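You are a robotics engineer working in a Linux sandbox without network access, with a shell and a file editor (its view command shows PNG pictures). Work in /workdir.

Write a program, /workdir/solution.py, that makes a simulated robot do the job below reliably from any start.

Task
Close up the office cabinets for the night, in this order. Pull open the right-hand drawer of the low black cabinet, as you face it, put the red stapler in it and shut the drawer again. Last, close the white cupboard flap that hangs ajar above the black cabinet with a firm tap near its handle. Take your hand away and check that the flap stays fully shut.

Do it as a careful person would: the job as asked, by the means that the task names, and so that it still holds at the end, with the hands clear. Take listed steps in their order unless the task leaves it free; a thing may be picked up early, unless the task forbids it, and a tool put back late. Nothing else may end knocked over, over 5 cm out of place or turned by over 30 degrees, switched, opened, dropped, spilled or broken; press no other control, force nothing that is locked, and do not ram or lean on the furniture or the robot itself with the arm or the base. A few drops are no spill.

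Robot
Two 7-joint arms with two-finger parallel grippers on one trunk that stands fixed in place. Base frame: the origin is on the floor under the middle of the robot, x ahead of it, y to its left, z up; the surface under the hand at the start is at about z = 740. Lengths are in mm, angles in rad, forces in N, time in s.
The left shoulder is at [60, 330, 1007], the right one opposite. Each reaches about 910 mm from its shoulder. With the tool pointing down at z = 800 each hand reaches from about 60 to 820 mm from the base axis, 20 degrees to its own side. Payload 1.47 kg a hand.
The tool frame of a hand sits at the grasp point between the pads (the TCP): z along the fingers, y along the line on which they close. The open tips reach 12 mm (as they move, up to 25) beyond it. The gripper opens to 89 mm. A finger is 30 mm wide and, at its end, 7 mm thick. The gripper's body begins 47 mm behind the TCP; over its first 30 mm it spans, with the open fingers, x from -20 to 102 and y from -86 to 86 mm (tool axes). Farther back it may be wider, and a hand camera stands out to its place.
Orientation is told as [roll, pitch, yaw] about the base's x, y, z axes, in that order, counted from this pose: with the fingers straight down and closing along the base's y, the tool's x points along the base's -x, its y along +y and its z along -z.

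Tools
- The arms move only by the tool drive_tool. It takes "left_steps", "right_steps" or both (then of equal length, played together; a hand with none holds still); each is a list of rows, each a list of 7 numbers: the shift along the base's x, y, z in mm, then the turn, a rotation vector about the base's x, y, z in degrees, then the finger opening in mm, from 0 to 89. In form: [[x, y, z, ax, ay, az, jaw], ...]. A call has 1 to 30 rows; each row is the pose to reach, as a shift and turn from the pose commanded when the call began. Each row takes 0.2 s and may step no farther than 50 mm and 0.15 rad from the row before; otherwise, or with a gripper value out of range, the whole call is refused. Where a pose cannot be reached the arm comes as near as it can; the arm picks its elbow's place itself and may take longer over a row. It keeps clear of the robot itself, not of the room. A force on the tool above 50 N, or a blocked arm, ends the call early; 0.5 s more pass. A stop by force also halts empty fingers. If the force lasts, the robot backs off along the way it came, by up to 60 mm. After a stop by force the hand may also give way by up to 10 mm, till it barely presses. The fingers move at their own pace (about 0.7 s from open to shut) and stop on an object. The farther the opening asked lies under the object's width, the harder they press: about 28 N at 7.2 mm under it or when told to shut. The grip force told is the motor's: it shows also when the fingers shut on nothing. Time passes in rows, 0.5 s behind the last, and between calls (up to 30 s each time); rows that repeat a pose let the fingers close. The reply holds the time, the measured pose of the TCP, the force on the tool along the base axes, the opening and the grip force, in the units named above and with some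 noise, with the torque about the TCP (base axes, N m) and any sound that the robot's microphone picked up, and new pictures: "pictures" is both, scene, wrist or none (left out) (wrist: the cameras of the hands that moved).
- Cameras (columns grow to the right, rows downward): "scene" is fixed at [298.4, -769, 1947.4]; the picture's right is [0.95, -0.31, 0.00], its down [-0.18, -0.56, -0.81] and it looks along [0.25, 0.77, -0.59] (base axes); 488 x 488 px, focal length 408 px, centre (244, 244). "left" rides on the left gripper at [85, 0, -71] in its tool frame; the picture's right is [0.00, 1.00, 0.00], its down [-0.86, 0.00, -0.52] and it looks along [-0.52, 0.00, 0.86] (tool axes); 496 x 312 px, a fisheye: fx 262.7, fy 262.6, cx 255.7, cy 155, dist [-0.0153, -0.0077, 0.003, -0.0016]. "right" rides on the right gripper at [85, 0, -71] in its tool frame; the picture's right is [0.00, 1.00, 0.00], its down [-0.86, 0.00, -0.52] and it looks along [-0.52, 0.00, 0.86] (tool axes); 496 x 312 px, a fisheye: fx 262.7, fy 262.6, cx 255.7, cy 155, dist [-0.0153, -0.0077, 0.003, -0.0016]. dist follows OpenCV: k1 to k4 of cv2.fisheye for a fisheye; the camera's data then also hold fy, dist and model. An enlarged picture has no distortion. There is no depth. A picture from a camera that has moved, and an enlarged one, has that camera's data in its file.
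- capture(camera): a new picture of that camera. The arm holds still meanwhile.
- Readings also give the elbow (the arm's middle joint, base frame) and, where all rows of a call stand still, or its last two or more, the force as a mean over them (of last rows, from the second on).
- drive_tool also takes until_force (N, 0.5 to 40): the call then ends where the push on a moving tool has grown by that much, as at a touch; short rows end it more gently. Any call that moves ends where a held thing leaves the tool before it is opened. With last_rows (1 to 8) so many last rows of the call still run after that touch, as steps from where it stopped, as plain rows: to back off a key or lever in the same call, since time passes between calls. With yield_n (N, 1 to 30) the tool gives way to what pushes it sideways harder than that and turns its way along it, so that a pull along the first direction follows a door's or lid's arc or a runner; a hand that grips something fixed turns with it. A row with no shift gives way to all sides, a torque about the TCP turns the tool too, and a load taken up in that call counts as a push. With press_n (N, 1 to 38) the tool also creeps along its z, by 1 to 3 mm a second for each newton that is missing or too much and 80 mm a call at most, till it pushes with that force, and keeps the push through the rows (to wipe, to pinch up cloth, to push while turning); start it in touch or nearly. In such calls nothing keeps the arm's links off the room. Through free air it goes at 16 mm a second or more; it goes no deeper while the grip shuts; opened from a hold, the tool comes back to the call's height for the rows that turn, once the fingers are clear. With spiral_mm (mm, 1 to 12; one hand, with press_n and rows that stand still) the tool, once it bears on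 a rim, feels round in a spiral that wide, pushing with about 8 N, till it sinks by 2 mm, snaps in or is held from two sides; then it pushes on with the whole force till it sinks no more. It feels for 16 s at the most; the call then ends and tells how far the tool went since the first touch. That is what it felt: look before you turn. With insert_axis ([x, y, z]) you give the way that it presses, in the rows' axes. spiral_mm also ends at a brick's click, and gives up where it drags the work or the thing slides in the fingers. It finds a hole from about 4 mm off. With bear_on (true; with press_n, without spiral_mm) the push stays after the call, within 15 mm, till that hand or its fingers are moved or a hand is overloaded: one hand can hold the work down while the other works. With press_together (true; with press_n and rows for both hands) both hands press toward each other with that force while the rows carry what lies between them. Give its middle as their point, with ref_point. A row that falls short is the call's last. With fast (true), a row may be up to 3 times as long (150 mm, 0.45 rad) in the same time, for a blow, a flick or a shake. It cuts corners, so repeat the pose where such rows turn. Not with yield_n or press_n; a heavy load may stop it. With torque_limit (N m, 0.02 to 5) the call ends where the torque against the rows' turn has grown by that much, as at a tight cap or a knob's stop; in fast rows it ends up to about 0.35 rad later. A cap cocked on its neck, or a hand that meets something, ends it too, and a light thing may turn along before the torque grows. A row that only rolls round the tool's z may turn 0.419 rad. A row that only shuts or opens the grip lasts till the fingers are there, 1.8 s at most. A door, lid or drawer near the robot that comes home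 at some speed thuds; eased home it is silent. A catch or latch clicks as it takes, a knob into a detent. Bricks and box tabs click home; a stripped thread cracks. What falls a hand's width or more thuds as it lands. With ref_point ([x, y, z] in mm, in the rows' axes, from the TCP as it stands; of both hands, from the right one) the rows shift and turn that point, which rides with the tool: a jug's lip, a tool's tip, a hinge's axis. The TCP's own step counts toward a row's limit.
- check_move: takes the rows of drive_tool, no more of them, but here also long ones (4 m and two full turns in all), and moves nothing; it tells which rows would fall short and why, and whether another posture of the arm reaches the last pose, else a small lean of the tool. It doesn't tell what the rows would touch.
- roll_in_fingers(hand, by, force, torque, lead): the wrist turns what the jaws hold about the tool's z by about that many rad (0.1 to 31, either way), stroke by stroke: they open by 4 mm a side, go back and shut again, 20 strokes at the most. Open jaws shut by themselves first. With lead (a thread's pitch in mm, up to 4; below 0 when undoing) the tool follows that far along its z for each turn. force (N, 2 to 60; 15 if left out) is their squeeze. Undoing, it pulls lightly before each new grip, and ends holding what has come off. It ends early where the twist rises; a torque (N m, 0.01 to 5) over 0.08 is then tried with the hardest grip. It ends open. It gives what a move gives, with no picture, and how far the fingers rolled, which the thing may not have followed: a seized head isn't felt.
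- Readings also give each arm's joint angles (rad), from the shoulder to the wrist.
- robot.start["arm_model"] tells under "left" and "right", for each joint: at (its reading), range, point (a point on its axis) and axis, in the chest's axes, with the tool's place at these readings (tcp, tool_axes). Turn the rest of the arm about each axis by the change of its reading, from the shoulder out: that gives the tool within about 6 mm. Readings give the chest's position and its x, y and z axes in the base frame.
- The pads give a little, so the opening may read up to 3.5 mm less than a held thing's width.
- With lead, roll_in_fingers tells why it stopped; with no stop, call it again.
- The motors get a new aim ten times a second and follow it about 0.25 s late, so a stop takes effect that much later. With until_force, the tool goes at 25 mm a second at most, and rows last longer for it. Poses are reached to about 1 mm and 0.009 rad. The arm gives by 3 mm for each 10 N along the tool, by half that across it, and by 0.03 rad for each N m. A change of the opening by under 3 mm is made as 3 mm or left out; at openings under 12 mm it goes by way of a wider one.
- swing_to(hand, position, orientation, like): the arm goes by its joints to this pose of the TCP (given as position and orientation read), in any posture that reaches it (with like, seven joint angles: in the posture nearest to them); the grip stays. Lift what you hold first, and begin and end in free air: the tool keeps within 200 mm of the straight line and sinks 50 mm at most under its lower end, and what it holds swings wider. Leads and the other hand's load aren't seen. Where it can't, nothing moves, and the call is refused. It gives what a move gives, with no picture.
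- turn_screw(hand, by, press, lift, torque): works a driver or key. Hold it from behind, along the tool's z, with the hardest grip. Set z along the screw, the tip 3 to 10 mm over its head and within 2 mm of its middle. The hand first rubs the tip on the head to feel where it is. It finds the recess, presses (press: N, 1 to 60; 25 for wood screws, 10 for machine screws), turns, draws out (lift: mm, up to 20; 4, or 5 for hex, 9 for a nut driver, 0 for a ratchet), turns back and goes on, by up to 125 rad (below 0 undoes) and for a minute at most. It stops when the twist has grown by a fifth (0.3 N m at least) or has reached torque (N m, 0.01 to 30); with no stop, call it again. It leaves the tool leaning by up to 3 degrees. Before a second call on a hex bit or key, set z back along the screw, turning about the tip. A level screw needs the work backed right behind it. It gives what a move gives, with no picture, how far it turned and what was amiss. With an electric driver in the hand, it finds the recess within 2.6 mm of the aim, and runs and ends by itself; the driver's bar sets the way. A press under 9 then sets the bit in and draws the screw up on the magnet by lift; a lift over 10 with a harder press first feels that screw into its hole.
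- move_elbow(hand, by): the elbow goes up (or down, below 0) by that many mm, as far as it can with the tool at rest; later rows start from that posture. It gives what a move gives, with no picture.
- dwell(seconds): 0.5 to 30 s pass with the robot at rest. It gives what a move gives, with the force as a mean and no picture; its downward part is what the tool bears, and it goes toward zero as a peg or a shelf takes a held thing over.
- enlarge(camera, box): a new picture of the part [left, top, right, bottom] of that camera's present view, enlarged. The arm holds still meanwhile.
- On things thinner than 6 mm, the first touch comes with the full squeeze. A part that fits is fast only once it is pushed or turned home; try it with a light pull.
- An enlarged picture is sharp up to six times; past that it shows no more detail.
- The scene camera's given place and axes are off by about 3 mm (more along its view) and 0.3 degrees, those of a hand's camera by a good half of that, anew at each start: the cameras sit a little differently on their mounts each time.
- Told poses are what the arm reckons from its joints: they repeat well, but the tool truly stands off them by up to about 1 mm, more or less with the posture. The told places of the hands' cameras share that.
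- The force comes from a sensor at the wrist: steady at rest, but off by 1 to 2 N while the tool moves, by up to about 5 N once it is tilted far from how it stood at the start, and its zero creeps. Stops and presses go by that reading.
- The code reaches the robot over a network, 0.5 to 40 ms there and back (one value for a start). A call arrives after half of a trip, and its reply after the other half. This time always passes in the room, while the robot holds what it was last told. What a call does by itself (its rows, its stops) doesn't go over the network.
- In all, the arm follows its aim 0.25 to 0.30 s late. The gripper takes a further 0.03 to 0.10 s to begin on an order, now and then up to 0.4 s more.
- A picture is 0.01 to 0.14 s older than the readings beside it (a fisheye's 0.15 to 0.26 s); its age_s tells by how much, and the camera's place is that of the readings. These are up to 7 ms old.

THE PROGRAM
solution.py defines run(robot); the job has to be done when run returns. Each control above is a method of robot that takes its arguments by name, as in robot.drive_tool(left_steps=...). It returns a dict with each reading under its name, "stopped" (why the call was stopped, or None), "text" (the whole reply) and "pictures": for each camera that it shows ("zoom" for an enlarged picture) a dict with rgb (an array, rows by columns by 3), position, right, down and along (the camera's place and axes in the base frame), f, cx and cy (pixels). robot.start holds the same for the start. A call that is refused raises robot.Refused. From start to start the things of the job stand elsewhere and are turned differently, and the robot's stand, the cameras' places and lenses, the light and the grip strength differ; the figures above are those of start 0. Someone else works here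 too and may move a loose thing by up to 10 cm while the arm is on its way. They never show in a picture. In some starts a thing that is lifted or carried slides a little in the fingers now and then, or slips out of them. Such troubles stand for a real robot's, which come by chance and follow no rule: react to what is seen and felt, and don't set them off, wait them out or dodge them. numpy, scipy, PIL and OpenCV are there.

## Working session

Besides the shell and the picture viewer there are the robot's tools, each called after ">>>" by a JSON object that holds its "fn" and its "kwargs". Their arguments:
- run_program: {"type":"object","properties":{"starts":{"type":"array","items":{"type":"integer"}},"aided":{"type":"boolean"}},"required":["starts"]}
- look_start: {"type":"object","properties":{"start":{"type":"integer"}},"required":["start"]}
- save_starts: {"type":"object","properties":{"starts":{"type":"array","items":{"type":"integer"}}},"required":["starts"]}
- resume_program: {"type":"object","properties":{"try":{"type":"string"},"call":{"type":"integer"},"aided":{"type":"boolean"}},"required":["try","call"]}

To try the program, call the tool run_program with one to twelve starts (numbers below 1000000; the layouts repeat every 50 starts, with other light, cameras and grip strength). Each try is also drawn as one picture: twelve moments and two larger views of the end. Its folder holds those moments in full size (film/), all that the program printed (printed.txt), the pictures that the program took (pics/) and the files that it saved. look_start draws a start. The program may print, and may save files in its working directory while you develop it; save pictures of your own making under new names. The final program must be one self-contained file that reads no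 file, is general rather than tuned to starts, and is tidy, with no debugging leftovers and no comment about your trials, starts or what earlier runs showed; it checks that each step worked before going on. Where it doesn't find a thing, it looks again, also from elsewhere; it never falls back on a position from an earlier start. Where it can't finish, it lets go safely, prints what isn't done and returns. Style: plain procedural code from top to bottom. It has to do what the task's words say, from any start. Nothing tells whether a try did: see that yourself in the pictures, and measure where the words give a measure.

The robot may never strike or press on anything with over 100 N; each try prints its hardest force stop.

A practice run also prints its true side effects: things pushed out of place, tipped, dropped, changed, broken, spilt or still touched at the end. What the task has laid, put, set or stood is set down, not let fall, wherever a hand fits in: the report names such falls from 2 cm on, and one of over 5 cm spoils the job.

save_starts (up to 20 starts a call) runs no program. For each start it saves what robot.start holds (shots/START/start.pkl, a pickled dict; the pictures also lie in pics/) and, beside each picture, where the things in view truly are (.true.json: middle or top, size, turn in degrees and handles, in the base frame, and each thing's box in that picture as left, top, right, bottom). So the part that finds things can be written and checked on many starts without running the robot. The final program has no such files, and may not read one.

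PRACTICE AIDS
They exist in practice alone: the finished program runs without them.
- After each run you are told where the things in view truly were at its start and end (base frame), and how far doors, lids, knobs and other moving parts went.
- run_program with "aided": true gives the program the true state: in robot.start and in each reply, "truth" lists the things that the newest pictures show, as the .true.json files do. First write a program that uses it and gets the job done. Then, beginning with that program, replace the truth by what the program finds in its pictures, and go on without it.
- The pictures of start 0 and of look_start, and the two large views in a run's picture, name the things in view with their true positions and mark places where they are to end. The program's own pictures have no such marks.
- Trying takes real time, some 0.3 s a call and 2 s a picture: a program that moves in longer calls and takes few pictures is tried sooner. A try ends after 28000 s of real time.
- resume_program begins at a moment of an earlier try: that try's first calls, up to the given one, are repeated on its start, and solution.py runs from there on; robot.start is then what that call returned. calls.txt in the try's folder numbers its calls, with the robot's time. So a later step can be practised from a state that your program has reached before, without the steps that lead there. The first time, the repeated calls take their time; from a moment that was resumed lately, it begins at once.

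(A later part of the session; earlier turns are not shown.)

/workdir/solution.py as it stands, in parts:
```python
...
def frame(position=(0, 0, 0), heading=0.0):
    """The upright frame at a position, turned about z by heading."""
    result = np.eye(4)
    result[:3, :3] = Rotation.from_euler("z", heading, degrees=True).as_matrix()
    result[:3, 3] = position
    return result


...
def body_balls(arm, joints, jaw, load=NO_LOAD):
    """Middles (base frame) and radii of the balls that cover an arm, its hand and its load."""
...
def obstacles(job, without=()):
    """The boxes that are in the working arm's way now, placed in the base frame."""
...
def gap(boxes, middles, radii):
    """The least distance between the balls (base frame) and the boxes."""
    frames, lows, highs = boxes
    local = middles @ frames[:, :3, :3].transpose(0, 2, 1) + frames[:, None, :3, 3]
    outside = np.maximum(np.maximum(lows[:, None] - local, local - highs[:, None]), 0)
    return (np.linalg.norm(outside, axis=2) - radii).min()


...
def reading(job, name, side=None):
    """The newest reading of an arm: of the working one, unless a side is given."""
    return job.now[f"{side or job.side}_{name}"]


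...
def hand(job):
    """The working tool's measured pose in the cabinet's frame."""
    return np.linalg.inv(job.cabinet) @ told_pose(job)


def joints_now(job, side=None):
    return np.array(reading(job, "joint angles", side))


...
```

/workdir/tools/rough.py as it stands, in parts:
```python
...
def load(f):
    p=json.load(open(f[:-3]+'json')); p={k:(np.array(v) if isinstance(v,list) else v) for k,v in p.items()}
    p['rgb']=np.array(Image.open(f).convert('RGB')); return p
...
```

```bash
cd /workdir && cat src/c0_cam.py src/c1_cab.py src/c2_fit.py
```

```text
# ---------------------------------------------------------------- pictures

RED = np.array([1.0, -1.0, 0.0])
BLUE = np.array([0.0, -1.2, 1.0])
# Where else to look from: a shift and a turn of the hand.
OTHER_VIEWS = [((70, 0, 0), 0), ((100, -20, 0), -10), ((-60, -40, 40), 10), ((0, -80, 60), 0)]


def look(job):
    """A picture from the working hand's camera, taken once the arm has come to rest."""
    job.now = job.robot.dwell(seconds=0.5)
    return job.robot.capture(camera=job.side)["pictures"][job.side]


def pictures_from(job, *views):
    """Pictures from these poses and, for as long as more are asked for, from others near them."""
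    for (shift, turn), view in product([((0, 0, 0), 0), *OTHER_VIEWS], views):
        if travel(job, shifted(turned_about(view, view[:3, 3], turn), shift)):
            yield look(job)


def camera_axes(picture):
    return np.array([picture["right"], picture["down"], picture["along"]])


def bent(picture, angle):
    """How far from the centre, in focal lengths, a ray at this angle meets the picture."""
    if picture.get("model") != "fisheye":
        return np.tan(np.minimum(angle, 1.5))
    angle = np.minimum(angle, 1.5)
    return angle * np.polyval([*picture["dist"][::-1], 1.0], angle ** 2)


def project(picture, points):
    """The pixels (column, row) at which points in the base frame are seen."""
    local = (points - picture["position"]) @ camera_axes(picture).T
    aside = np.hypot(local[..., 0], local[..., 1]) + 1e-9
    scale = bent(picture, np.arctan2(aside, local[..., 2])) / aside
    focal = np.array([picture["f"], picture.get("fy", picture["f"])])
    return local[..., :2] * scale[..., None] * focal + (picture["cx"] - 0.5, picture["cy"] - 0.5)


def sight_lines(picture, pixels):
    """Unit directions in the base frame along which these pixels look."""
    focal = np.array([picture["f"], picture.get("fy", picture["f"])])
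    flat = (pixels - np.array([picture["cx"] - 0.5, picture["cy"] - 0.5])) / focal
    aside = np.linalg.norm(flat, axis=-1, keepdims=True) + 1e-9
    angles = np.linspace(0, 1.4, 500)
    angle = np.interp(aside, bent(picture, angles), angles)
    return np.concatenate([flat / aside * np.sin(angle), np.cos(angle)], -1) @ camera_axes(picture)


def log_brightness(picture, blur):
    return np.log(cv2.GaussianBlur(picture["rgb"].mean(2).astype(np.float32), (0, 0), blur) + 6)


def values_at(job, picture, image, points):
    """What an image made from the picture holds where points in the cabinet's frame are seen."""
    pixels = project(picture, carry(job.cabinet, points))
    return ndimage.map_coordinates(image, [pixels[..., 1], pixels[..., 0]], order=1, mode="nearest")


def hidden_by_arms(job, picture):
    """Which pixels the arms and fingers may cover, and the picture's rim, all with a margin."""
    height, width = picture["rgb"].shape[:2]
    lines = sight_lines(picture, np.dstack(np.meshgrid(np.arange(width), np.arange(height))))
    hidden = np.ones((height, width), bool)
    hidden[1:-1, 1:-1] = False
    for side, arm in job.arms.items():
        middles, radii = body_balls(arm, joints_now(job, side), reading(job, "grip_width", side))
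        middles += (told_pose(job, side) - tool_pose(arm, joints_now(job, side)))[:3, 3]
        for middle, radius in zip(middles - picture["position"], radii):
            if np.linalg.norm(middle) > 2 * radius:
                hidden |= lines @ middle > np.sqrt(middle @ middle - radius ** 2)
    return cv2.dilate(hidden.astype(np.uint8), np.ones((15, 15))) > 0


def coloured_patches(picture, colour):
    """The border pixels of the patches of a colour (weights of red, green, blue), strongest first.

    A border lies where the colour has half of its strength nearby, so that shaded parts still count.
    """
    rgb = cv2.GaussianBlur(picture["rgb"].astype(np.float32), (0, 0), 0.9)
    excess = rgb @ colour
    nearby = ndimage.grey_dilation(excess, 9)
    cores, count = ndimage.label(ndimage.binary_opening(excess > 0.25 * (rgb.max(2) + 12), iterations=2))
    weights = ndimage.sum(excess, cores, np.arange(1, count + 1))
    for label in np.argsort(-weights)[:6] + 1:
        core = cores == label
        usual = np.percentile(excess[core], 70)
        level = np.clip(nearby, usual / 2, usual)
        patches = ndimage.label(ndimage.binary_opening(excess > 0.45 * level, np.ones((3, 3))))[0]
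        patch = patches == np.bincount(patches[core], patches[core] > 0).argmax()
        if 80 < patch.sum() < patch.size / 3:
            yield np.argwhere(patch & ~ndimage.binary_erosion(patch))[:, ::-1]


def outline_of(job, picture, pixels, hidden):
    """How far a patch reaches in each direction across the line of sight to it.

    Directions in which something hidden may be cutting the patch short are marked as cut,
    and so are a few that lie between such directions. Reflections on the fingers don't count.
    """
    lines = sight_lines(picture, pixels) @ job.cabinet[:3, :3]
    sight = lines.mean(0) / np.linalg.norm(lines.mean(0))
    lengthwise = np.linalg.svd(lines - np.outer(lines @ sight, sight), full_matrices=False)[2][0]
    around = np.radians(np.arange(0, 360, 10))
    directions = np.outer(np.cos(around), lengthwise) + np.outer(np.sin(around), np.cross(sight, lengthwise))
    reach = lines @ directions.T / (lines @ sight)[:, None]
    outermost = reach > reach.max(0) - 1 / picture["f"]
    covered = hidden[pixels[:, 1], pixels[:, 0]]
    return SimpleNamespace(eye=carry(np.linalg.inv(job.cabinet), picture["position"]), sight=sight,
                           lengthwise=lengthwise, directions=directions,
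                           reach=reach[~covered].max(0, initial=-1),
                           cut=ndimage.grey_closing(outermost[covered].any(0), 7, mode="wrap"))


def outline_misfit(outline, points):
    """By how many mm the hull of the points stands out from the outline, in each direction."""
    lines = points - outline.eye
    depth = np.maximum(lines @ outline.sight, 20)
    misfit = ((lines @ outline.directions.T / depth[:, None]).max(0) - outline.reach) * depth.mean()
    return np.where(outline.cut, np.minimum(misfit, 0), misfit)


# ---------------------------------------------------------------- finding the cabinet

# How light the room's parts look, from 0 for the black fronts to 1 for white.
SHADES = {"counter": 0.18, "fronts": 0.0, "binders": 0.48, "archive": 0.18, "cupboards": 1.0,
          "flap": 1.0, "wall": 1.0, "tall cupboard": 1.0, "bottles": 0.8}
# Further parts that show where the cabinet stands: their frame, box and shade.
LANDMARKS = {
    "floor": (frame(), (-3000, 820, -3000, 600, -50, 0), 0.18),
    "end wall": (frame(), (820, 900, -3000, 600, 0, 900), 0.58),
    "window": (frame(), (820, 900, -3000, 600, 900, 2400), 1.1),
    "table top": (frame(), (-15, 655, -1700, -228, 715, 742), 0.33),
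    "price list": (frame((-368, 122, COUNTER_Z), 84), (-75, 75, -105, 105, 0, 8), 1.0),
    "service log": (frame((-738, 122, COUNTER_Z)), (-140, 140, -100, 100, 0, 12), 0.7),
    "meter's head": (frame((105, -496, 740), -60), (-60, 60, -75, 60, 110, 230), 0.85),
}
OTHER_SHADE = 0.7
LEAST_ROOM_MATCH = 0.5
LEAST_HANDLE_CONTRAST = 0.35


def shade_samples(job, picture, spacing):
    """The eye, and a grid of sight lines past the arms with the standardised brightness on each."""
    free = np.argwhere(~hidden_by_arms(job, picture)[spacing // 2::spacing, spacing // 2::spacing])
    rows, columns = (free * spacing + spacing // 2).T
    brightness = log_brightness(picture, spacing / 4)[rows, columns]
    return (picture["position"], sight_lines(picture, np.c_[columns, rows]),
            (brightness - brightness.mean()) / brightness.std())


def room_view(job, picture):
    """A picture's coarse and fine samples. The arms must still stand as they do in it."""
    return [shade_samples(job, picture, spacing) for spacing in (20, 5)]


def likeness(parts, samples, places, heading):
    """For each place of the cabinet, how well the room's dark and white parts match one picture."""
    eye, lines, brightness = samples
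    turn, nearest, shades = frame(heading=heading)[:3, :3], np.inf, OTHER_SHADE
    for to_box, low, high, shade in parts:
        eyes = carry(to_box, (eye - places) @ turn).T[:, :, None]
        slowness = 1 / (to_box[:3, :3] @ turn.T @ lines.T + 1e-9)[:, None]
        first, second = ((side[:, None, None] - eyes) * slowness for side in (low, high))
        enter, leave = np.minimum(first, second).max(0), np.maximum(first, second).min(0)
        hit = (0 < enter) & (enter < leave) & (enter < nearest)
        nearest, shades = np.where(hit, enter, nearest), np.where(hit, shade, shades)
    return shades @ brightness / len(brightness) / (shades.std(1) + 0.02)


def rough_cabinet(job, views):
    """The cabinet's frame to a few cm from the room's dark and white parts, and how well they match."""
    room = room_boxes(job)
    frames, boxes, shades = zip(*[(*room[name], shade) for name, shade in SHADES.items()], *LANDMARKS.values())
    parts = list(zip(*packed(zip(frames, boxes)), shades))
    coarse, fine = zip(*views)

    def mismatch(pictures, places, heading):
        return -np.mean([likeness(parts, samples, places, heading) for samples in pictures], 0)

    stands = np.array(list(product(range(-900, 301, 60), range(-800, -300, 60), [0])))
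    guesses = []
    for heading in range(-120, 121, 6):
        places = carry(frame(heading=heading), -stands)
        scores = mismatch(coarse, places, heading)
        guesses.append((scores.min(), *places[scores.argmin(), :2], heading))
    fits = [minimize(lambda guess: mismatch(fine, np.array([[*guess[:2], 0]]), guess[2])[0], first,
                     method="Nelder-Mead", options={"initial_simplex": first + np.diag([40, 40, 4, 0])[:, :3],
                                                    "xatol": 0.5, "fatol": 1e-3})
            for first in np.array(sorted(guesses))[:4, 1:]]
    best = min(fits, key=lambda fit: fit.fun)
    return frame((*best.x[:2], 0), best.x[2]), -best.fun


def handle_contrast(job, picture, image, guesses):
    """How clearly a bright bow handle stands out at each guess of (x, y, heading)."""
    bar = [((x, 0, HANDLE_Z), (0, 11, 0)) for x in np.linspace(-88, 88, 17)]
    posts = [((x, y, HANDLE_Z), (11, 0, 0)) for x in (-100, 100) for y in (11, 15, 19, 23, 27)]
    middles, aside = np.array(bar + posts).transpose(1, 0, 2)
    points = np.array([middles, middles - aside, middles + aside])
    turns = Rotation.from_euler("z", guesses[:, 2:], degrees=True).as_matrix()
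    points = np.einsum("gij,spj->sgpi", turns, points) + (guesses * (1, 1, 0))[:, None]
    on, *beside = values_at(job, picture, image, points)
    return (on - np.maximum(*beside)).mean(1)


def find_handle(job, view, xs, ys, headings):
    """The pose on the floor under the drawer's handle, sought near these guesses."""
    guesses = np.array(list(product(xs, ys, headings)), float)
    for picture in pictures_from(job, view):
        image = log_brightness(picture, 1.2)
        first = guesses[handle_contrast(job, picture, image, guesses).argmax()]
        fit = minimize(lambda guess: -handle_contrast(job, picture, image, guess[None])[0], first,
                       method="Nelder-Mead",
                       options={"initial_simplex": first + np.diag([2, 2, 1, 0])[:, :3], "xatol": 0.05})
        if -fit.fun > LEAST_HANDLE_CONTRAST:
            return frame((*fit.x[:2], 0), fit.x[2])
    raise Trouble("the drawer's handle is not to be seen")


def find_cabinet(job):
    """Find the cabinet roughly with all cameras, then closely by its drawer's handle."""
    cameras = ("scene", "left", "right")
    at_start = supposing(job, now=job.robot.start)
    views = [room_view(at_start, job.robot.start["pictures"][camera]) for camera in cameras]
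    for _ in range(3):
        cabinet, match = rough_cabinet(job, views)
        if match > LEAST_ROOM_MATCH:
            job.cabinet, near = cabinet, range(-60, 61, 4)
            with suppress(Trouble):
                job.cabinet = cabinet @ find_handle(job, OVERVIEW, near, near, range(-8, 9, 2))
                go_to_overview(job)
                return
        views += [room_view(job, job.robot.capture(camera=camera)["pictures"][camera]) for camera in cameras]
    raise Trouble("the cabinet is not to be seen")


def measure_drawer(job):
    view = shifted(OVERVIEW, (0, -0.7 * job.drawer_out, 0))
    job.drawer_out = max(0.0, -find_handle(job, view, range(-12, 13, 4), range(-380, 21, 3), [0])[1, 3])


# ---------------------------------------------------------------- finding the stapler and the hole punch

# The red arm's cross-sections from mouth to hinge: x, half width, z of bottom, shoulder and top.
RED_ARM_SECTIONS = [(-67, 7, 48, 55, 56), (-60, 14.5, 49, 55, 59), (-32, 17, 45, 54, 59), (0, 17.6, 40, 52, 57.5),
                    (35, 17, 35, 46, 51), (67, 15, 31, 39.5, 43), (71, 7, 32, 40, 41)]
RED_ARM = np.array([(x, side * share * half, z) for x, half, *heights in RED_ARM_SECTIONS
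                    for share, z in zip((1, 1, 0.55), heights) for side in (-1, 1)])
BLUE_LEVER = np.array([(side * x, y, z) for x, y, z in [(49, -62, 84), (54, -40, 75), (49, 37, 41), (50, -23, 36)]
                       for side in (-1, 1)])
LARGEST_MISFIT = 4.0
SAME_PLACE = 12.0


def resting(roll):
    """The stapler's frame when it rests at the origin, upright (roll 0) or on a side (roll 90 or -90)."""
    pose = frame((0, 0, STAPLER_WIDTH / 2 if roll else 25))
    pose[:3, :3] = Rotation.from_euler("x", roll, degrees=True).as_matrix()
    return pose @ frame((0, 0, -25))


def fit_outline(outline, shape, rest, surface):
    """The poses of a shape resting on a surface that fit the outline, end for end, with their misfits."""
    points = carry(rest, shape)
    ends = outline.sight + 0.01 * np.outer((-1, 1), outline.lengthwise)
    ends = outline.eye + ends * (surface + points[:, 2].mean() - outline.eye[2]) / np.minimum(ends[:, 2:], -0.05)
    along = np.degrees(np.arctan2(*(ends[1] - ends[0])[1::-1]))

    def placed(guess):
        return frame((*guess[:2], surface), guess[2])

    for heading in (along, along + 180):
        middle = ends.mean(0) - carry(frame(heading=heading), points.mean(0))
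        fit = least_squares(lambda guess: outline_misfit(outline, carry(placed(guess), points)),
                            (*middle[:2], heading), max_nfev=30)
        yield np.sqrt(np.sum(fit.fun ** 2) / np.sum(~outline.cut)), placed(fit.x) @ rest


def in_drawer(job, pose):
    """Whether a pose lies on the part of the drawer's floor that can be seen."""
    x, y, z = pose[:3, 3]
    return z < HANDLE_Z and abs(x) < 190 and 50 - job.drawer_out < y < 70


def on_counter(pose):
    x, y, z = pose[:3, 3]
    return z > HANDLE_Z and abs(x) < 500 and 15 < y < 400


def sightings(job, picture, colour, shape, rolls, largest_cut):
    """The poses on the counter or in the drawer in which a coloured shape fits the picture, best first."""
    hidden = hidden_by_arms(job, picture)
    outlines = [outline_of(job, picture, pixels, hidden) for pixels in coloured_patches(picture, colour)]
    fits = [fit for outline, roll, surface in product(outlines, rolls, (COUNTER_Z, DRAWER_FLOOR_Z))
            if outline.cut.mean() < largest_cut for fit in fit_outline(outline, shape, resting(roll), surface)]
    return [pose for misfit, pose in sorted(fits, key=lambda fit: fit[0])
            if (on_counter(pose) and misfit < LARGEST_MISFIT)
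            or (in_drawer(job, pose) and misfit < 2 * LARGEST_MISFIT)]


def stapler_seen(job, picture):
    """Note where the stapler is, and the hole punch beside it, if the picture shows them whole."""
    job.punch = next(iter(sightings(job, picture, BLUE, BLUE_LEVER, [0], 0.3)), job.punch)
    poses = sightings(job, picture, RED, RED_ARM, (0, 90, -90), 0.3)
    job.stapler = next(iter(poses), job.stapler)
    return bool(poses)


def find_stapler(job):
    """Look for the stapler on the counter and in the drawer."""
    go_to_overview(job)
    pictures = pictures_from(job, OVERVIEW, shifted(OVERVIEW, (0, -140, -40)))
    if not any(stapler_seen(job, picture) for picture in pictures):
        raise Trouble("the stapler is not to be seen")


def apart(first, second):
    """How far the stapler's ends lie apart in two poses."""
    ends = [(-STAPLER_LENGTH / 2, 0, 25), (STAPLER_LENGTH / 2, 0, 25)]
    return np.linalg.norm(carry(first, ends) - carry(second, ends), axis=1).max()


def stapler_stayed(job, picture, tolerance=SAME_PLACE):
    """Whether a close picture shows the stapler where it is expected. If so, its pose is refined."""
    roll = 90 * round(job.stapler[2, 1])
    for pose in sightings(job, picture, RED, RED_ARM, [roll], 0.9):
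        if apart(pose, job.stapler) < tolerance:
            job.stapler = pose
            return True
    return False


def red_extent(picture):
    """The left, top, right and bottom of the strongest red patch in a picture."""
    pixels = next(coloured_patches(picture, RED), np.zeros((1, 2)))
    return np.r_[pixels.min(0), pixels.max(0)]


# ---------------------------------------------------------------- seeing how the flap stands

FLAP_VIEW = hand_pose((-400, -30, 1490), 80, 0)
LEAST_EDGE_CONTRAST = 0.2
LEAST_JOINT_WIDTH = 1.8


def joint_width(job, picture):
    """How wide the dark joint beside the flap's lower right corner looks, in mm.

    It is seen at a slant, so that the flap covers it unless it is fully home.
    """
    xs, zs = np.meshgrid(FLAP_WIDTH / 2 + np.arange(-40, 40, 0.5), np.arange(10, 85) - FLAP_HEIGHT)
    points = carry(flap_frame(0), np.dstack([xs, 0 * xs, zs]))
    profile = values_at(job, picture, picture["rgb"].mean(2), points).mean(0)
    darkness = 1 - profile / ndimage.grey_closing(profile, 50)
    return 20 * ndimage.uniform_filter1d(darkness, 40)[30:-30].max()


def measure_flap(job):
    """Note the flap's angle from where its bright face ends. It is 0 only if the joint shows, too."""
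    angles = np.arange(0, 35, 0.25)
    sides = [[(x, 0, z - FLAP_HEIGHT) for x in range(-280, 281, 10)] for z in (4, -4)]
    points = np.stack([carry(flap_frame(angle), sides) for angle in angles], 1)
    for picture in pictures_from(job, FLAP_VIEW):
        above, below = values_at(job, picture, log_brightness(picture, 1.0), points)
        # Edges lower down in the picture may belong to things on the counter, and count for less.
        contrast = (above - below).mean(1) - 0.005 * angles
        angle = angles[contrast.argmax()]
        if contrast.max() > LEAST_EDGE_CONTRAST:
            shut = angle < 3 and joint_width(job, picture) > LEAST_JOINT_WIDTH
            job.flap_angle = 0.0 if shut else max(angle, 0.5)
            return
    raise Trouble("the flap is not to be seen")
```

```bash
cd /workdir && cat mk.sh && ls tools && cat tools/fake.py && cat tmp/stat.py && cat tools/res557.py && cat tools/spy.py 2>/dev/null; cat runs/086_start724/calls.txt | sed -n 40,120p; cat runs/086_start724/printed.txt
```

```text
#!/bin/bash
cd /workdir
cat src/a_head.py src/b_move.py src/c0_cam.py src/c1_cab.py src/c2_fit.py src/d_steps.py > solution.py
case $1 in spy) cat tools/spy.py >> solution.py;; esac
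base.py
dev.py
dump.py
ends.py
eval_ends.py
eval_flap.py
eval_seen.py
eval_shadow.py
eval_stay.py
exp_head.py
fake.py
fake_fail.py
mont.py
off.py
rep.py
res557.py
resume.py
rough.py
rough_all.py
see.py
spy.py
strip.py
sum.sh
summ.py
summ2.py
trace.py
why.py
# kinematic stand-in for the robot, to test the planning offline
import sys,pickle,time,os,numpy as np
from multiprocessing import Pool
for f in('a_head','b_move','c0_cam','c1_cab','c2_fit','d_steps'): exec(open('/workdir/src/%s.py'%f).read())
np.set_printoptions(precision=2,suppress=True,linewidth=170)
STANDS={'A':((718,28),-45),'B':((754,-7),-45),'C':((683,-7),-45),'D':((438,528),0),'E':((438,478),0)}
st=pickle.load(open('/workdir/shots/0/start.pkl','rb'))
def heading_of(pose): return np.degrees(np.arctan2(pose[1, 0], pose[0, 0]))
def setq(job,side,q):
    a=job.arms[side]; T=joint_moves(a.axes,a.points,q)[-1]@a.tool
    job.now={**job.now,side+'_joint angles':q,side+'_position':T[:3,3],side+'_orientation':Rotation.from_matrix(T[:3,:3]@TOOL_AT_ZERO).as_euler('xyz'),'stopped':None}
def play(job,side,steps,jaw,**o):
    q=joints_now(job,side); W=job.W
    global JOINT_MARGIN,LEAST_ELBOW_BEND
    keep=JOINT_MARGIN,LEAST_ELBOW_BEND; JOINT_MARGIN,LEAST_ELBOW_BEND=0,0.5
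    stopped=None
    try:
      for s in steps_through(told_pose(job,side),steps,25 if 'until_force' not in o else 4):
        if side==job.side and hasattr(job,'rests'):
            h=np.linalg.inv(job.cabinet)@s
            if W.held is not None and 'until_force' in o:
                P=h@W.held; z=carry(P,(0,0,25))[2]-(25 if P[2,2]>.5 else 19)
                if z<(DRAWER_FLOOR_Z if P[1,3]<15 else COUNTER_Z): stopped='touch'; break
            if W.bar and h[1,3]>0: stopped='touch'; break
        q=next_posture(job.arms[side],q,s)
        if q is None: raise Trouble('FAKE: fell short')
        setq(job,side,q)
    finally: JOINT_MARGIN,LEAST_ELBOW_BEND=keep
    if side==job.side and hasattr(job,'rests'):
        h=hand(job); w=jaw
        if o.get('fast'): W.flap=0
        if W.held is not None: W.stapler=h@W.held
        if W.bar: W.out=max(0,-h[1,3]-8)
        if jaw>0:
            if W.held is not None: W.stapler=frame((*W.stapler[:2,3],0),heading_of(W.stapler))@frame((0,0,DRAWER_FLOOR_Z if W.stapler[1,3]<15 else COUNTER_Z))@frame((0,0,resting(W.roll)[2,3]))@shifted(resting(W.roll),-resting(W.roll)[:3,3])
            W.held=None; W.bar=False
        elif abs(h[2,3]-HANDLE_Z)<10 and abs(h[1,3]+W.out)<20 and W.held is None: W.bar=True; w=11
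        elif W.held is not None or np.linalg.norm(h[:3,3]-carry(W.stapler,(0,0,40)))<85:
            if W.held is None: W.grips.append((side,h,W.stapler))
            W.held=np.linalg.inv(h)@W.stapler; w=36
        job.now[side+'_grip_width']=w; W.qs.append(q)
    return stopped
def go(job,p):
    for _ in pictures_from(job,p): return
    raise Trouble('no way to view')
def look(job): return None
def red_extent(p): return np.zeros(4)
def stapler_seen(job,p): job.stapler=job.W.stapler; return True
def find_stapler(job): go_to_overview(job); job.stapler=job.W.stapler
def stapler_stayed(job,p,tolerance=0): job.stapler=job.W.stapler; return True
def measure_drawer(job): go(job,shifted(OVERVIEW,(0,-job.drawer_out*0.7,0))); job.drawer_out=job.W.out
def measure_flap(job): go(job,FLAP_VIEW); job.flap_angle=job.W.flap
def mk(stand,sp):
    (x,y),a=stand; roll=sp[3] if len(sp)>3 else 0
    job=SimpleNamespace(now=dict(st),side='left',arms={h:upright_arm(st,h) for h in('left','right')},cabinet=frame((x,y,0),a),drawer_out=0,flap_angle=20,punch=frame((-168,162,955),20),stapler=frame((sp[0],sp[1],955),sp[2])@resting(roll),jaw=89.,postures={},failed_holds=[],slipped=False,robot=SimpleNamespace())
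    job.robot.dwell=lambda seconds: job.now
    job.robot.Refused=KeyError
    def swing_to(hand,position,orientation,like): setq(job,hand,np.array(like)); return job.now
    job.robot.swing_to=swing_to
    job.W=SimpleNamespace(held=None,bar=False,out=0,flap=20,stapler=job.stapler,grips=[],qs=[],roll=roll)
    return job
def describe(job):
    return [s[0].upper()+'l%.0f p%.0f x%.0f h%.0f s%.0f'%(np.degrees(np.arcsin(abs(h[2,1]))),np.degrees(np.arcsin(-h[2,2])),(np.linalg.inv(P)@h)[0,3],h[2,3]-955,np.degrees(np.arcsin(abs(h[:3,1]@P[:3,0])))) for s,h,P in job.W.grips]
def one(arg):
    name,stand,sp=arg; job=mk(stand,sp); t=time.time()
    try:
        park_right_arm(job); job.rests={s:told_pose(job,s) for s in job.arms}; go_to_overview(job); open_drawer(job); put_stapler_away(job); shut_drawer(job); tap_flap_shut(job); r='ok'
    except Trouble as e: r=str(e)
    return name,tuple(np.round(sp).astype(int).tolist()),r,round(time.time()-t),describe(job)
def only_stapler(arg):
    name,stand,sp=arg; job=mk(stand,sp); t=time.time()
    try:
        park_right_arm(job); job.rests={s:told_pose(job,s) for s in job.arms}; go_to_overview(job); job.drawer_out=job.W.out=296; put_stapler_away(job); job.side=='right' and (shut_drawer(job),tap_flap_shut(job)); r='ok'
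    except Trouble as e: r=str(e)
    return name,tuple(np.round(sp).astype(int).tolist()),r,round(time.time()-t),describe(job)
def known():
    import json,glob
    out=[]
    for k in range(30):
        T=[t for f in glob.glob('/workdir/shots/%d/**/*scene*.true.json'%k,recursive=True) for t in json.load(open(f))['things']]
        dr=[t for t in T if t['name']=='right base drawer'][0]; s=[t for t in T if t['name']=='stapler'][0]
        n=np.array(dr['axis']); o=np.array(dr['handles'][0]); a=np.degrees(np.arctan2(n[0],-n[1]))
        p=np.linalg.inv(frame((o[0],o[1],0),a))@frame(s['centre'],s['yaw'])
        out.append((k,((o[0],o[1]),a),(p[0,3],p[1,3],heading_of(p))))
    return out
def letter(stand): return min(STANDS,key=lambda k:np.hypot(*np.subtract(STANDS[k][0],stand[0])))
def free(sp,margin=8):
    job=mk(STANDS['A'],sp); R=room_boxes(job)
    B=packed([R[k] for k in('punch','wall','archive','papers')]+[(frame((192,153,955)),(-25,25,-25,25,0,300))])
    pts=carry(job.stapler,[(x,y,10) for x in np.linspace(-75,75,11) for y in(-19,19)])
    return gap(B,pts,np.zeros(len(pts)))>margin and pts[:,1].min()>15 and np.hypot(*(pts[:,:2]-(192,153)).T).min()>35+margin
def moved(n,seed=0):
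    rng=np.random.default_rng(seed); K=known(); out=[]
    while len(out)<n:
        k,stand,sp=K[len(out)%30]; r=rng.uniform(45,100); a=rng.uniform(0,2*np.pi); q=(sp[0]+r*np.cos(a),sp[1]+r*np.sin(a),sp[2]+rng.uniform(-30,30))
        if free(q): out.append(('%d%s'%(k,letter(stand)),stand,q))
    return out
def fallen(n,seed=0):
    rng=np.random.default_rng(seed); K=known(); out=[]
    while len(out)<n:
        k,stand,sp=K[len(out)%30]; f=rng.uniform(0,1); q=(sp[0]*(.6+.4*f)+rng.normal(0,12),45+(sp[1]-45)*f+rng.normal(0,12),sp[2]+rng.uniform(-15,15),rng.choice([90,-90]))
        if free(q,0): out.append(('%d%s'%(k,letter(stand)),stand,q))
    return out
if __name__=='__main__':
    mode=sys.argv[1]; n=int(sys.argv[2]) if len(sys.argv)>2 else 30
    f,L={'known':lambda:(one,known()),'moved':lambda:(only_stapler,moved(n)),'fallen':lambda:(only_stapler,fallen(n))}[mode]()
    with Pool() as P: R=P.map(f,L,1)
    for r in R:
        if r[2]!='ok' or len(r[4])>2 or (mode!='fallen' and int(r[4][-1].split()[3][1:])>43) or len(sys.argv)>3: print(r)
    print(mode,sum(r[2]=='ok' for r in R),'of',len(R),'max time',max(r[3] for r in R),'grips',np.bincount([len(r[4]) for r in R]))
import sys; A=sys.argv[1:]; sys.argv=['x']
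exec(open('/workdir/tools/fake.py').read().split("if __name__")[0])
import json,glob
_pf=pictures_from
def pictures_from(job,*v):
    return iter(()) if v[0] is NEAR_VIEW else _pf(job,*v)
def known():
    out=[]
    for k in range(50):
        try:
            T=[t for f in glob.glob('/workdir/shots/%d/**/*.true.json'%k,recursive=True) for t in json.load(open(f))['things']]
            dr=[t for t in T if t['name']=='right base drawer'][0]; s=[t for t in T if t['name']=='stapler'][0]
        except IndexError: continue
        n=np.array(dr['axis']); o=np.array(dr['handles'][0]); a=np.degrees(np.arctan2(n[0],-n[1]))
        p=np.linalg.inv(frame((o[0],o[1],0),a))@frame(s['centre'],s['yaw'])
        out.append((k,((o[0],o[1]),a),(p[0,3],p[1,3],heading_of(p))))
    return out
def moved(n,seed):
    rng=np.random.default_rng(seed); K=known(); out=[]
    while len(out)<n:
        k,stand,sp=K[len(out)%len(K)]; r=rng.uniform(45,100); a=rng.uniform(0,2*np.pi); q=(sp[0]+r*np.cos(a),sp[1]+r*np.sin(a),sp[2]+rng.uniform(-30,30))
        if free(q): out.append(('%d%s'%(k,letter(stand)),stand,q))
    return out
if __name__=='__main__':
    print(len(known()),'layouts',flush=True)
    L=moved(int(A[0]),int(A[1])) if A[0].isdigit() else [(a,STANDS[a[0]],tuple(map(float,a[1:].split(',')))) for a in A]
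    R=[]
    with Pool() as P:
        for r in P.imap(only_stapler,L):
            R.append(r)
            if r[2]!='ok' or not A[0].isdigit(): print(r,flush=True)
    print(sum(r[2]=='ok' for r in R),'of',len(R),np.bincount([len(r[4]) for r in R]))

def _run(robot):
    job=SimpleNamespace(robot=robot,now=robot.start,arms=pickle.load(open('/workdir/tmp/arms.pkl','rb')),side='left',jaw=89.,postures={},failed_holds=[],slipped=False,cabinet=frame((754,-7,0),-45),drawer_out=295.,flap_angle=20.,stapler=None,punch=None)
    job.rests={'right':told_pose(job,'right'),'left':frame((327.2,330.2,1229.4))}; job.rests['left'][:3,:3]=TOOL_AT_ZERO
    for name,step in STEPS[2:]: print(name,trouble_in(job,step))

# ---- dev only
np.set_printoptions(precision=2,suppress=True,linewidth=200)
import pickle
def heading_of(pose): return np.degrees(np.arctan2(pose[1, 0], pose[0, 0]))
_log=open('trace.txt','w'); DATA=[]; _J=[]
def log(*a): print(*a,file=_log); _log.flush()
def _extra(r): return [l for l in r['text'].split('\n') if not l.startswith(('left','right','chest','t:','pictures','stopped'))] or ''
_play=play
def play(job,side,steps,jaw,**o):
    s=_play(job,side,steps,jaw,**o)
    if job.cabinet is not None and side==job.side:
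        r=job.now; e=np.linalg.norm(told_pose(job)[:3,3]-steps[-1][:3,3])
        log('   play',side[0],'t%.0f n%d'%(r['t'],len(steps)),hand(job)[:3,3].round(),'miss %.0f'%e,'F',(np.array(r[side+'_force'])@job.cabinet[:3,:3]).round(1),'T',np.array(r[side+'_torque']),'w',r[side+'_grip_width'],'q',joints_now(job).round(1),o or '',(s or '')[:100],_extra(r))
    return s
def look(job):
    job.now = job.robot.dwell(seconds=0.5)
    r=job.robot.capture(camera=job.side); pic=r["pictures"][job.side]
    DATA.append(dict(tag='look',pic=pic,truth=r.get('truth',[]),cabinet=job.cabinet,out=job.drawer_out,side=job.side,stapler=job.stapler,now={k:v for k,v in job.now.items() if k not in('pictures','arm_model')}))
    return pic
def _P(p): return None if p is None else '%s h%.0f r%.0f'%(p[:3,3].round(),heading_of(p),np.degrees(np.arctan2(p[2,1],p[2,2])))
def _true(job):
    T={t['name']:t for t in DATA[-1]['truth']} if DATA else {}
    o=[]
    if 'stapler' in T: t=T['stapler']; o.append('stapler '+_P(np.linalg.inv(job.cabinet)@frame(t['centre'][:2]+[t['foot_top_z'][0]],t['yaw']))+' tilt %d'%t['tilt'])
    if 'right base drawer' in T: t=T['right base drawer']; o.append('handle %s out %.1f'%(carry(np.linalg.inv(job.cabinet),t['handles'][0]).round(),t['now']))
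    if 'right cupboard flap' in T: o.append('flap %.1f'%T['right cupboard flap']['now'])
    return 'TRUE '+'; '.join(o) if o else ''
def _wrap(name,what):
    f=globals()[name]
    def g(job,*a,**k):
        try: r=f(job,*a,**k)
        except Trouble as e: log(name,'TROUBLE',e); raise
        if DATA and name!='plan_carry' and DATA[-1]['tag']=='look': DATA[-1]['tag']=name
        if what: log(name,'#%d'%(len(DATA)-1),r if isinstance(r,(bool,float,np.bool_)) else '',what(job),_true(job))
        return r
    globals()[name]=g
_wrap('find_cabinet',lambda j:_P(j.cabinet)); _wrap('measure_drawer',lambda j:'%.1f'%j.drawer_out); _wrap('measure_flap',lambda j:j.flap_angle)
_wrap('find_stapler',lambda j:(_P(j.stapler),'punch',_P(j.punch))); _wrap('stapler_stayed',lambda j:_P(j.stapler)); _wrap('joint_width',lambda j:''); _wrap('stapler_seen',lambda j:_P(j.stapler)); _wrap('lift_stapler',lambda j:(red_extent(DATA[-2]['pic']),red_extent(DATA[-1]['pic']),reading(j,'grip_width'),reading(j,'gripper_force'),'lean%.0f pitch%.0f h%.0f'%(np.degrees(np.arcsin(abs(hand(j)[2,1]))),np.degrees(np.arcsin(-hand(j)[2,2])),hand(j)[2,3]-967)))
STEPS[0]=(STEPS[0][0],find_cabinet)
_run=run
def run(robot):
    try: _run(robot)
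    finally: pickle.dump(DATA,open('data.pkl','wb'))
40 69.3 s drive_tool
41 70.3 s dwell
42 70.3 s capture
43 73.4 s drive_tool
44 74.4 s dwell
45 74.4 s capture
46 77.2 s drive_tool
47 78.2 s dwell
48 78.2 s capture
49 80.6 s drive_tool
50 81.6 s dwell
51 81.6 s capture
52 83.3 s drive_tool
53 84.3 s dwell
54 84.3 s capture
55 85.2 s drive_tool
56 86.2 s dwell
57 86.2 s capture
58 87.6 s drive_tool
59 89.2 s drive_tool
60 90.6 s drive_tool
61 92.8 s drive_tool
62 93.6 s drive_tool
63 94.6 s dwell
64 94.6 s capture
65 97.7 s drive_tool
66 98.7 s dwell
67 98.7 s capture
68 101.3 s drive_tool
69 102.3 s dwell
70 102.3 s capture
71 104.8 s drive_tool
72 105.8 s dwell
73 105.8 s capture
74 107.4 s drive_tool
75 108.4 s dwell
76 108.4 s capture
77 109.3 s drive_tool
78 110.3 s dwell
79 110.3 s capture
80 111.9 s drive_tool
81 113.3 s drive_tool
82 114.9 s drive_tool
83 116.3 s drive_tool
84 119.2 s drive_tool
85 120.0 s drive_tool
86 121.0 s dwell
87 121.0 s capture
88 121.9 s drive_tool
89 127.0 s drive_tool
90 128.1 s drive_tool
91 129.3 s drive_tool
92 130.1 s drive_tool
93 135.0 s drive_tool
94 136.4 s drive_tool
95 137.5 s drive_tool
The stapler slipped out of the fingers.
Stopped: the drawer's handle is out of reach. Not done: shut the drawer, tap the flap shut.
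```

```bash
cd /workdir && ./mk.sh spy && cat >> solution.py <<'EOF'

def _run(robot):
    job=SimpleNamespace(robot=robot,now=robot.start,arms=pickle.load(open('/workdir/tmp/arms.pkl','rb')),side='left',jaw=89.,postures={},failed_holds=[],slipped=False,cabinet=frame((438,528,0),0),drawer_out=295.,flap_angle=20.,stapler=None,punch=None)
    print(joints_now(job), hand(job), job.arms['left'].range, reading(job,'elbow'))
    like=np.array([-0.1,-1.2,0.1,2.7,-0.7,1,1])
    boxes=obstacles(job)
    for part in (1,0.5):
        print([round(gap(boxes,*body_balls(job.arms['left'],q,89))) for q in np.linspace(joints_now(job),joints_now(job)+part*(like-joints_now(job)),20)])
EOF
sed -n 1,40p runs/086_start724/calls.txt; ls runs/086_start724 runs/086_start724/pics; cat runs/087_start724/trace.txt | cut -c1-260
```

```text
1 2.2 s drive_tool
2 11.7 s drive_tool
3 12.4 s drive_tool
4 13.4 s dwell
5 13.4 s capture
6 14.3 s drive_tool
7 17.1 s drive_tool
8 19.7 s drive_tool
9 21.3 s drive_tool
10 33.8 s drive_tool
11 35.8 s drive_tool
12 37.7 s drive_tool
13 40.5 s drive_tool
14 41.5 s dwell
15 41.5 s capture
16 43.3 s drive_tool
17 44.4 s swing_to
18 45.1 s drive_tool
19 46.1 s dwell
20 46.1 s capture
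21 48.6 s drive_tool
22 49.6 s dwell
23 49.6 s capture
24 52.5 s drive_tool
25 53.5 s dwell
26 53.5 s capture
27 56.0 s drive_tool
28 57.0 s dwell
29 57.0 s capture
30 58.6 s drive_tool
31 59.6 s dwell
32 59.6 s capture
33 60.6 s drive_tool
34 61.6 s dwell
35 61.6 s capture
36 63.2 s drive_tool
37 65.0 s drive_tool
38 66.4 s drive_tool
39 68.5 s drive_tool
40 69.3 s drive_tool
runs/086_start724:
calls.txt
film
film.png
pics
printed.txt
solution.py

runs/086_start724/pics:
000_left.json
000_left.png
000_right.json
000_right.png
000_scene.json
000_scene.png
006_left.json
006_left.png
019_left.json
019_left.png
025_left.json
025_left.png
028_left.json
028_left.png
032_left.json
032_left.png
035_left.json
035_left.png
039_left.json
039_left.png
042_left.json
042_left.png
051_left.json
051_left.png
054_left.json
054_left.png
058_left.json
058_left.png
061_left.json
061_left.png
065_left.json
065_left.png
068_left.json
068_left.png
077_left.json
077_left.png
080_left.json
080_left.png
084_left.json
084_left.png
087_left.json
087_left.png
091_left.json
091_left.png
094_left.json
094_left.png
104_left.json
104_left.png
   play l t12 n31 [ -90.  -99. 1190.] miss 1 F [ 1.4  0.3 -0.4] T [0.03 0.07 0.12] w 88.8 q [-0.1 -1.2  0.1  2.7 -0.7  0.9  1. ]   
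   play l t14 n1 [ -90. -100. 1190.] miss 0 F [ 1.4 -0.1 -0.4] T [0.05 0.07 0.17] w 88.8 q [-0.1 -1.2  0.1  2.7 -0.7  1.   1. ]   
find_cabinet #0  [440. 525.   0.] h0 r0 TRUE stapler [ 40.  69. 955.] h-150 r0 tilt 0; handle [ -2.   3. 858.] out 0.0; flap 20.0
   play l t17 n11 [-89. -51. 879.] miss 1 F [ 1.3  0.6 -0.3] T [0.01 0.07 0.16] w 37.6 q [-0.4 -0.3  0.6  3.  -1.5  1.1  1.1]   
   play l t19 n2 [-73.  -8. 861.] miss 0 F [ 1.2  0.8 -0.5] T [0.03 0.05 0.15] w 37.6 q [-0.5 -0.1  0.5  2.9 -1.7  1.1  1.2] {'until_force': 8}  
   play l t21 n3 [-73.  -8. 862.] miss 2 F [2.1 1.5 2.5] T [ 0.11 -0.71  0.42] w 12.0 q [-0.5 -0.1  0.5  2.9 -1.7  1.1  1.3] {'yield_n': 4}  
   play l t33 n21 [ -75. -306.  862.] miss 3 F [-4.5  4.5  6.3] T [ 0.16 -0.87  0.55] w 11.6 q [ 0.2  0.4  0.8  2.3 -1.   1.8  1.4] {'until_force': 25}  
   play l t35 n3 [ -75. -306.  862.] miss 0 F [ 1.6  0.9 -0.4] T [0.01 0.07 0.19] w 37.6 q [ 0.2  0.5  0.8  2.3 -1.   1.8  1.4]   
   play l t37 n7 [-148. -348. 1040.] miss 2 F [ 1.3  1.1 -0.7] T [0.07 0.04 0.14] w 37.6 q [ 0.2 -0.1  1.   2.2 -0.7  2.   1. ]   
   play l t40 n11 [ -89. -309. 1190.] miss 1 F [ 1.7 -0.  -0.4] T [0.04 0.09 0.18] w 88.8 q [ 0.1 -0.8  0.6  2.3 -0.6  1.4  1.5]   
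measure_drawer #1  297.2 TRUE stapler [ 40.  69. 955.] h-150 r0 tilt 0; handle [  -4. -295.  858.] out 298.1; flap 20.0
   play l t43 n6 [ -91. -100. 1189.] miss 1 F [ 1.2  0.1 -0.4] T [0.03 0.06 0.12] w 88.8 q [ 0.2 -1.2  0.   2.6 -0.9  1.1  1.2]   
   play l t45 n1 [ -90. -100. 1190.] miss 0 F [ 1.6  0.3 -0.5] T [0.03 0.08 0.15] w 88.8 q [-0.1 -1.2  0.1  2.7 -0.7  1.   1. ]   
stapler_seen #2 True [ 41.  68. 955.] h-150 r0 TRUE stapler [ 40.  69. 955.] h-150 r0 tilt 0; handle [  -4. -295.  858.] out 298.1; flap 20.0
find_stapler #2  ('[ 41.  68. 955.] h-150 r0', 'punch', '[-166.  165.  955.] h19 r0') TRUE stapler [ 40.  69. 955.] h-150 r0 tilt 0; handle [  -4. -295.  858.] out 298.1; flap 20.0
   play l t48 n8 [  23.   57. 1085.] miss 1 F [ 0.3 -0.4 -0.1] T [0.06 0.05 0.01] w 80.0 q [ 0.2 -0.1 -0.7  1.8 -0.1  1.3  0. ]   
stapler_stayed #3 True [ 42.  68. 955.] h-150 r0 TRUE stapler [ 40.  69. 955.] h-150 r0 tilt 0; handle [  -4. -295.  858.] out 298.1; flap 20.0
   play l t52 n2 [  25.   57. 1028.] miss 1 F [-0.1 -0.6 -0.2] T [ 0.09 -0.01  0.  ] w 80.0 q [ 0.1 -0.1 -0.7  2.  -0.1  1.2  0. ] {'until_force': 4}  
stapler_stayed #4 True [ 42.  68. 955.] h-150 r0 TRUE stapler [ 40.  69. 955.] h-150 r0 tilt 0; handle [  -4. -295.  858.] out 298.1; flap 20.0
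   play l t56 n2 [ 28.  61. 983.] miss 1 F [ 0.2 -0.3  0.1] T [0.05 0.02 0.02] w 80.0 q [ 0.1 -0.  -0.7  2.1 -0.   1.  -0. ] {'until_force': 4}  
stapler_stayed #5 True [ 41.  68. 955.] h-150 r0 TRUE stapler [ 40.  69. 955.] h-150 r0 tilt 0; handle [  -4. -295.  858.] out 298.1; flap 20.0
   play l t59 n3 [ 29.  60. 983.] miss 1 F [ 0.2 -0.1  0.1] T [0.01 0.04 0.  ] w 38.0 q [ 0.1 -0.  -0.7  2.1 -0.   1.  -0. ]   
stapler_stayed #6 True [ 41.  69. 955.] h-153 r0 TRUE stapler [ 42.  67. 955.] h-149 r0 tilt 0; handle [  -4. -295.  858.] out 298.1; flap 20.0
   play l t61 n1 [ 28.  61. 995.] miss 1 F [ 0.2 -0.2 -2. ] T [ 0.03  0.05 -0.01] w 38.0 q [ 0.1 -0.1 -0.7  2.  -0.   1.1 -0. ]   
lift_stapler #7 True (array([186,  14, 337, 311]), array([187,  14, 337, 311]), 38.0, 27.3, 'lean0 pitch85 h28') TRUE stapler [ 41.  68. 968.] h-149 r0 tilt 0; handle [  -4. -295.  858.] out 298.1; flap 20.0
   play l t65 n12 [ -13. -113.  920.] miss 1 F [ 0.3  0.2 -1.8] T [-0.03  0.05  0.  ] w 38.0 q [ 0.2 -0.3 -0.4  2.5 -0.2  0.9  0.5]   
   play l t69 n10 [ -13. -114.  839.] miss 12 F [ 0.3 -0.  -1.9] T [0.   0.05 0.  ] w 38.0 q [ 0.2 -0.2 -0.4  2.6 -0.2  0.6  0.4] {'until_force': 4} stopped in row 10 (left hand): the force on the tool changed by as much as was asked; the commanded  
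   play l t72 n3 [ -13. -114.  839.] miss 1 F [ 0.2 -0.1  0. ] T [0.02 0.03 0.01] w 79.6 q [ 0.2 -0.2 -0.4  2.6 -0.2  0.6  0.5]   
   play l t73 n4 [ -19. -118.  941.] miss 1 F [ 0.4 -0.1  0.1] T [0.02 0.06 0.01] w 79.6 q [ 0.2 -0.4 -0.4  2.5 -0.2  0.9  0.5]   
   play l t75 n8 [ -90. -100. 1190.] miss 1 F [ 1.3  0.4 -0.5] T [0.02 0.06 0.09] w 88.8 q [-0.1 -1.2  0.1  2.6 -0.7  1.   1. ]   
   play l t76 n1 [ -90. -100. 1189.] miss 1 F [ 1.5  0.1 -0.5] T [0.04 0.07 0.14] w 88.8 q [-0.1 -1.2  0.1  2.7 -0.7  1.   1. ]   
stapler_seen #8 True [   1. -108.  812.] h-150 r0 TRUE stapler [  -1. -107.  812.] h-150 r0 tilt 0; handle [  -4. -295.  858.] out 298.1; flap 20.0
find_stapler #8  ('[   1. -108.  812.] h-150 r0', 'punch', '[-166.  164.  955.] h19 r0') TRUE stapler [  -1. -107.  812.] h-150 r0 tilt 0; handle [  -4. -295.  858.] out 298.1; flap 20.0
   play l t78 n1 [ -90. -100. 1191.] miss 1 F [ 1.6  0.4 -0.5] T [0.01 0.09 0.13] w 88.8 q [-0.1 -1.2  0.1  2.7 -0.7  1.   1. ]   
   play l t81 n11 [ -79. -352.  878.] miss 1 F [ 1.3  0.9 -0.9] T [0.1  0.07 0.17] w 38.0 q [ 0.1  0.7  1.   2.  -1.   2.1  1.4]   
   play l t84 n2 [ -72. -306.  861.] miss 1 F [ 1.3  1.3 -0.5] T [0.02 0.08 0.15] w 38.0 q [-0.   0.6  1.   2.2 -1.   2.   1.4] {'until_force': 8}  
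   play l t85 n3 [ -72. -305.  862.] miss 1 F [0.5 1.1 2.3] T [ 0.08 -0.65  0.35] w 10.0 q [-0.   0.6  1.   2.2 -1.   2.   1.5] {'yield_n': 4}  
   play l t98 n21 [-70.  -7. 862.] miss 14 F [ 4.1  2.1 -0.4] T [ 0.   -0.49  0.2 ] w 10.0 q [-0.8 -0.   0.8  2.8 -1.6  1.2  1.2] {'until_force': 16} stopped in row 21 (left hand): the force on the tool changed by as much as was asked; the commanded  ['heard: 
   play l t100 n3 [-72.  -7. 861.] miss 2 F [ 1.3  0.9 -0.3] T [0.01 0.07 0.16] w 38.4 q [-0.8 -0.   0.8  2.8 -1.5  1.2  1.2]   
   play l t102 n7 [-140.  -49. 1041.] miss 1 F [ 1.4  0.9 -0.2] T [0.   0.09 0.17] w 38.4 q [-0.2 -1.   0.5  2.9 -0.9  1.2  0.3]   
   play l t105 n11 [ -89. -100. 1190.] miss 1 F [ 1.3  0.2 -0.4] T [0.02 0.07 0.11] w 88.8 q [-0.3 -1.2  0.2  2.7 -0.5  0.9  0.9]   
measure_drawer #9  0.0 TRUE stapler [  2. 192. 812.] h-150 r0 tilt 0; handle [ -2.   3. 858.] out 0.0; flap 20.0
   play l t106 n1 [ -89.  -99. 1190.] miss 1 F [ 1.5  0.4 -0.4] T [0.02 0.08 0.13] w 88.8 q [-0.3 -1.2  0.2  2.7 -0.5  0.9  0.9]   
   play l t109 n11 [-401.  -30. 1491.] miss 2 F [ 1.9  1.3 -0.6] T [0.1  0.   0.27] w 88.8 q [-0.6 -1.4  0.   2.1 -1.   1.2  0.6]   
measure_flap #10  18.25 TRUE stapler [  2. 192. 812.] h-150 r0 tilt 0; handle [ -2.   3. 858.] out 0.0; flap 20.0
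   play l t112 n6 [-220.   75. 1493.] miss 2 F [ 1.7  1.1 -0.1] T [0.07 0.03 0.25] w 0.0 q [-0.7 -0.9  0.   2.  -1.1  0.9  0.9]   
   play l t114 n7 [-219.   75. 1492.] miss 1 F [ 1.9  1.3 -0.5] T [0.09 0.   0.24] w 0.0 q [-0.7 -0.9  0.   2.  -1.1  0.9  0.9] {'fast': True}  ['heard: thud']
   play l t119 n6 [-400.  -30. 1490.] miss 1 F [ 1.5  2.  -1. ] T [0.17 0.   0.17] w 88.8 q [-0.6 -1.4  0.   2.1 -1.   1.2  0.6]   
joint_width #11 3.024561087964593  TRUE stapler [  2. 192. 812.] h-150 r0 tilt 0; handle [ -2.   3. 858.] out 0.0; flap -0.0
measure_flap #11  0.0 TRUE stapler [  2. 192. 812.] h-150 r0 tilt 0; handle [ -2.   3. 858.] out 0.0; flap -0.0
```

>>> {"fn": "resume_program", "kwargs": {"try": "086_start724", "call": 87}}

```text
start 724: the program ran to its end; ended at 121 s after 0 calls; force stops 0; side effects: none; picture: runs/088_start724/film.png
truly, at the start (base frame, mm): right base drawer middle [438.0, 734.0, 841.0], slid to 0.0 (shut 0.0, open 374.0); stapler middle [479.0, 595.0, 971.0], turned -150.0 degrees; right cupboard flap middle [234.0, 688.0, 1580.0], turned to 20.0 degrees (shut 0.0, open 85.0); stapler arm middle [478.0, 594.0, 996.0], turned to -0.0 degrees (shut 0.0, open 9.0); hole punch lever middle [274.0, 680.0, 1013.0], turned to -0.0 degrees (shut 0.0, open 16.0)
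truly, at the end (base frame, mm): right base drawer middle [438.0, 434.0, 841.0], slid to 299.3 (shut 0.0, open 374.0); stapler middle [479.0, 442.0, 828.0], turned -179.0 degrees; inside of the right base drawer top [438.0, 499.0, 812.0], turned 0.0 degrees; right cupboard flap middle [234.0, 688.0, 1580.0], turned to 20.0 degrees (shut 0.0, open 85.0); hole punch lever middle [274.0, 680.0, 1013.0], turned to -0.0 degrees (shut 0.0, open 16.0); hole punch middle [270.0, 690.0, 974.0], turned 20.0 degrees; stapler arm middle [477.0, 442.0, 853.0], turned to -0.0 degrees (shut 0.0, open 9.0); sealed deionised water bottle middle [630.0, 680.0, 1110.0], turned -30.0 degrees; price list middle [70.0, 650.0, 959.0], turned 84.0 degrees; sealed deionised water bottle middle [712.0, 668.0, 1110.0], turned -20.0 degrees
truly, parts that move: right base drawer slides from 0 (shut) to 374 (open) mm: 0 at the start, 0 to 299.3 on the way, 299.3 at the end; right cupboard flap turns from 0 (shut) to 85 (open) degrees: 20 at the start, 20 to 20 on the way, 20 at the end; stapler arm turns from 0 (shut) to 9 (open) degrees: -0 at the start, -0 to 1.7 on the way, -0 at the end; hole punch lever turns from 0 (shut) to 16 (open) degrees: -0 at the start, -0 to -0 on the way, -0 at the end; middle base drawer slides from 0 (shut) to 374 (open) mm: 0 at the start, 0 to 0 on the way, 0 at the end; right base door turns from 0 (shut) to 100 (open) degrees: 0 at the start, 0 to 0 on the way, 0 at the end
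[-1.54 -1.2   0.39  2.25 -2.31 -1.06  2.71] [[   0.35    0.71    0.61  -88.1 ]
 [   0.35   -0.71    0.61 -102.7 ]
 [   0.87    0.     -0.5  1189.7 ]
 [   0.      0.      0.      1.  ]] [[-3.05  3.05]
 [-2.02  2.06]
 [-3.05  3.05]
 [-0.05  3.16]
 [-3.05  3.05]
 [-1.66  3.11]
 [-3.05  3.05]] [73.2, 74.2, 1158.0]
[22, 11, 6, 9, 5, 4, -1, -5, 0, 11, 23, 36, 50, 65, 82, 100, 108, 112, 116, 121]
[22, 16, 11, 8, 6, 7, 9, 8, 5, 3, 4, 4, -1, -4, -5, -3, 0, 5, 11, 17]
```

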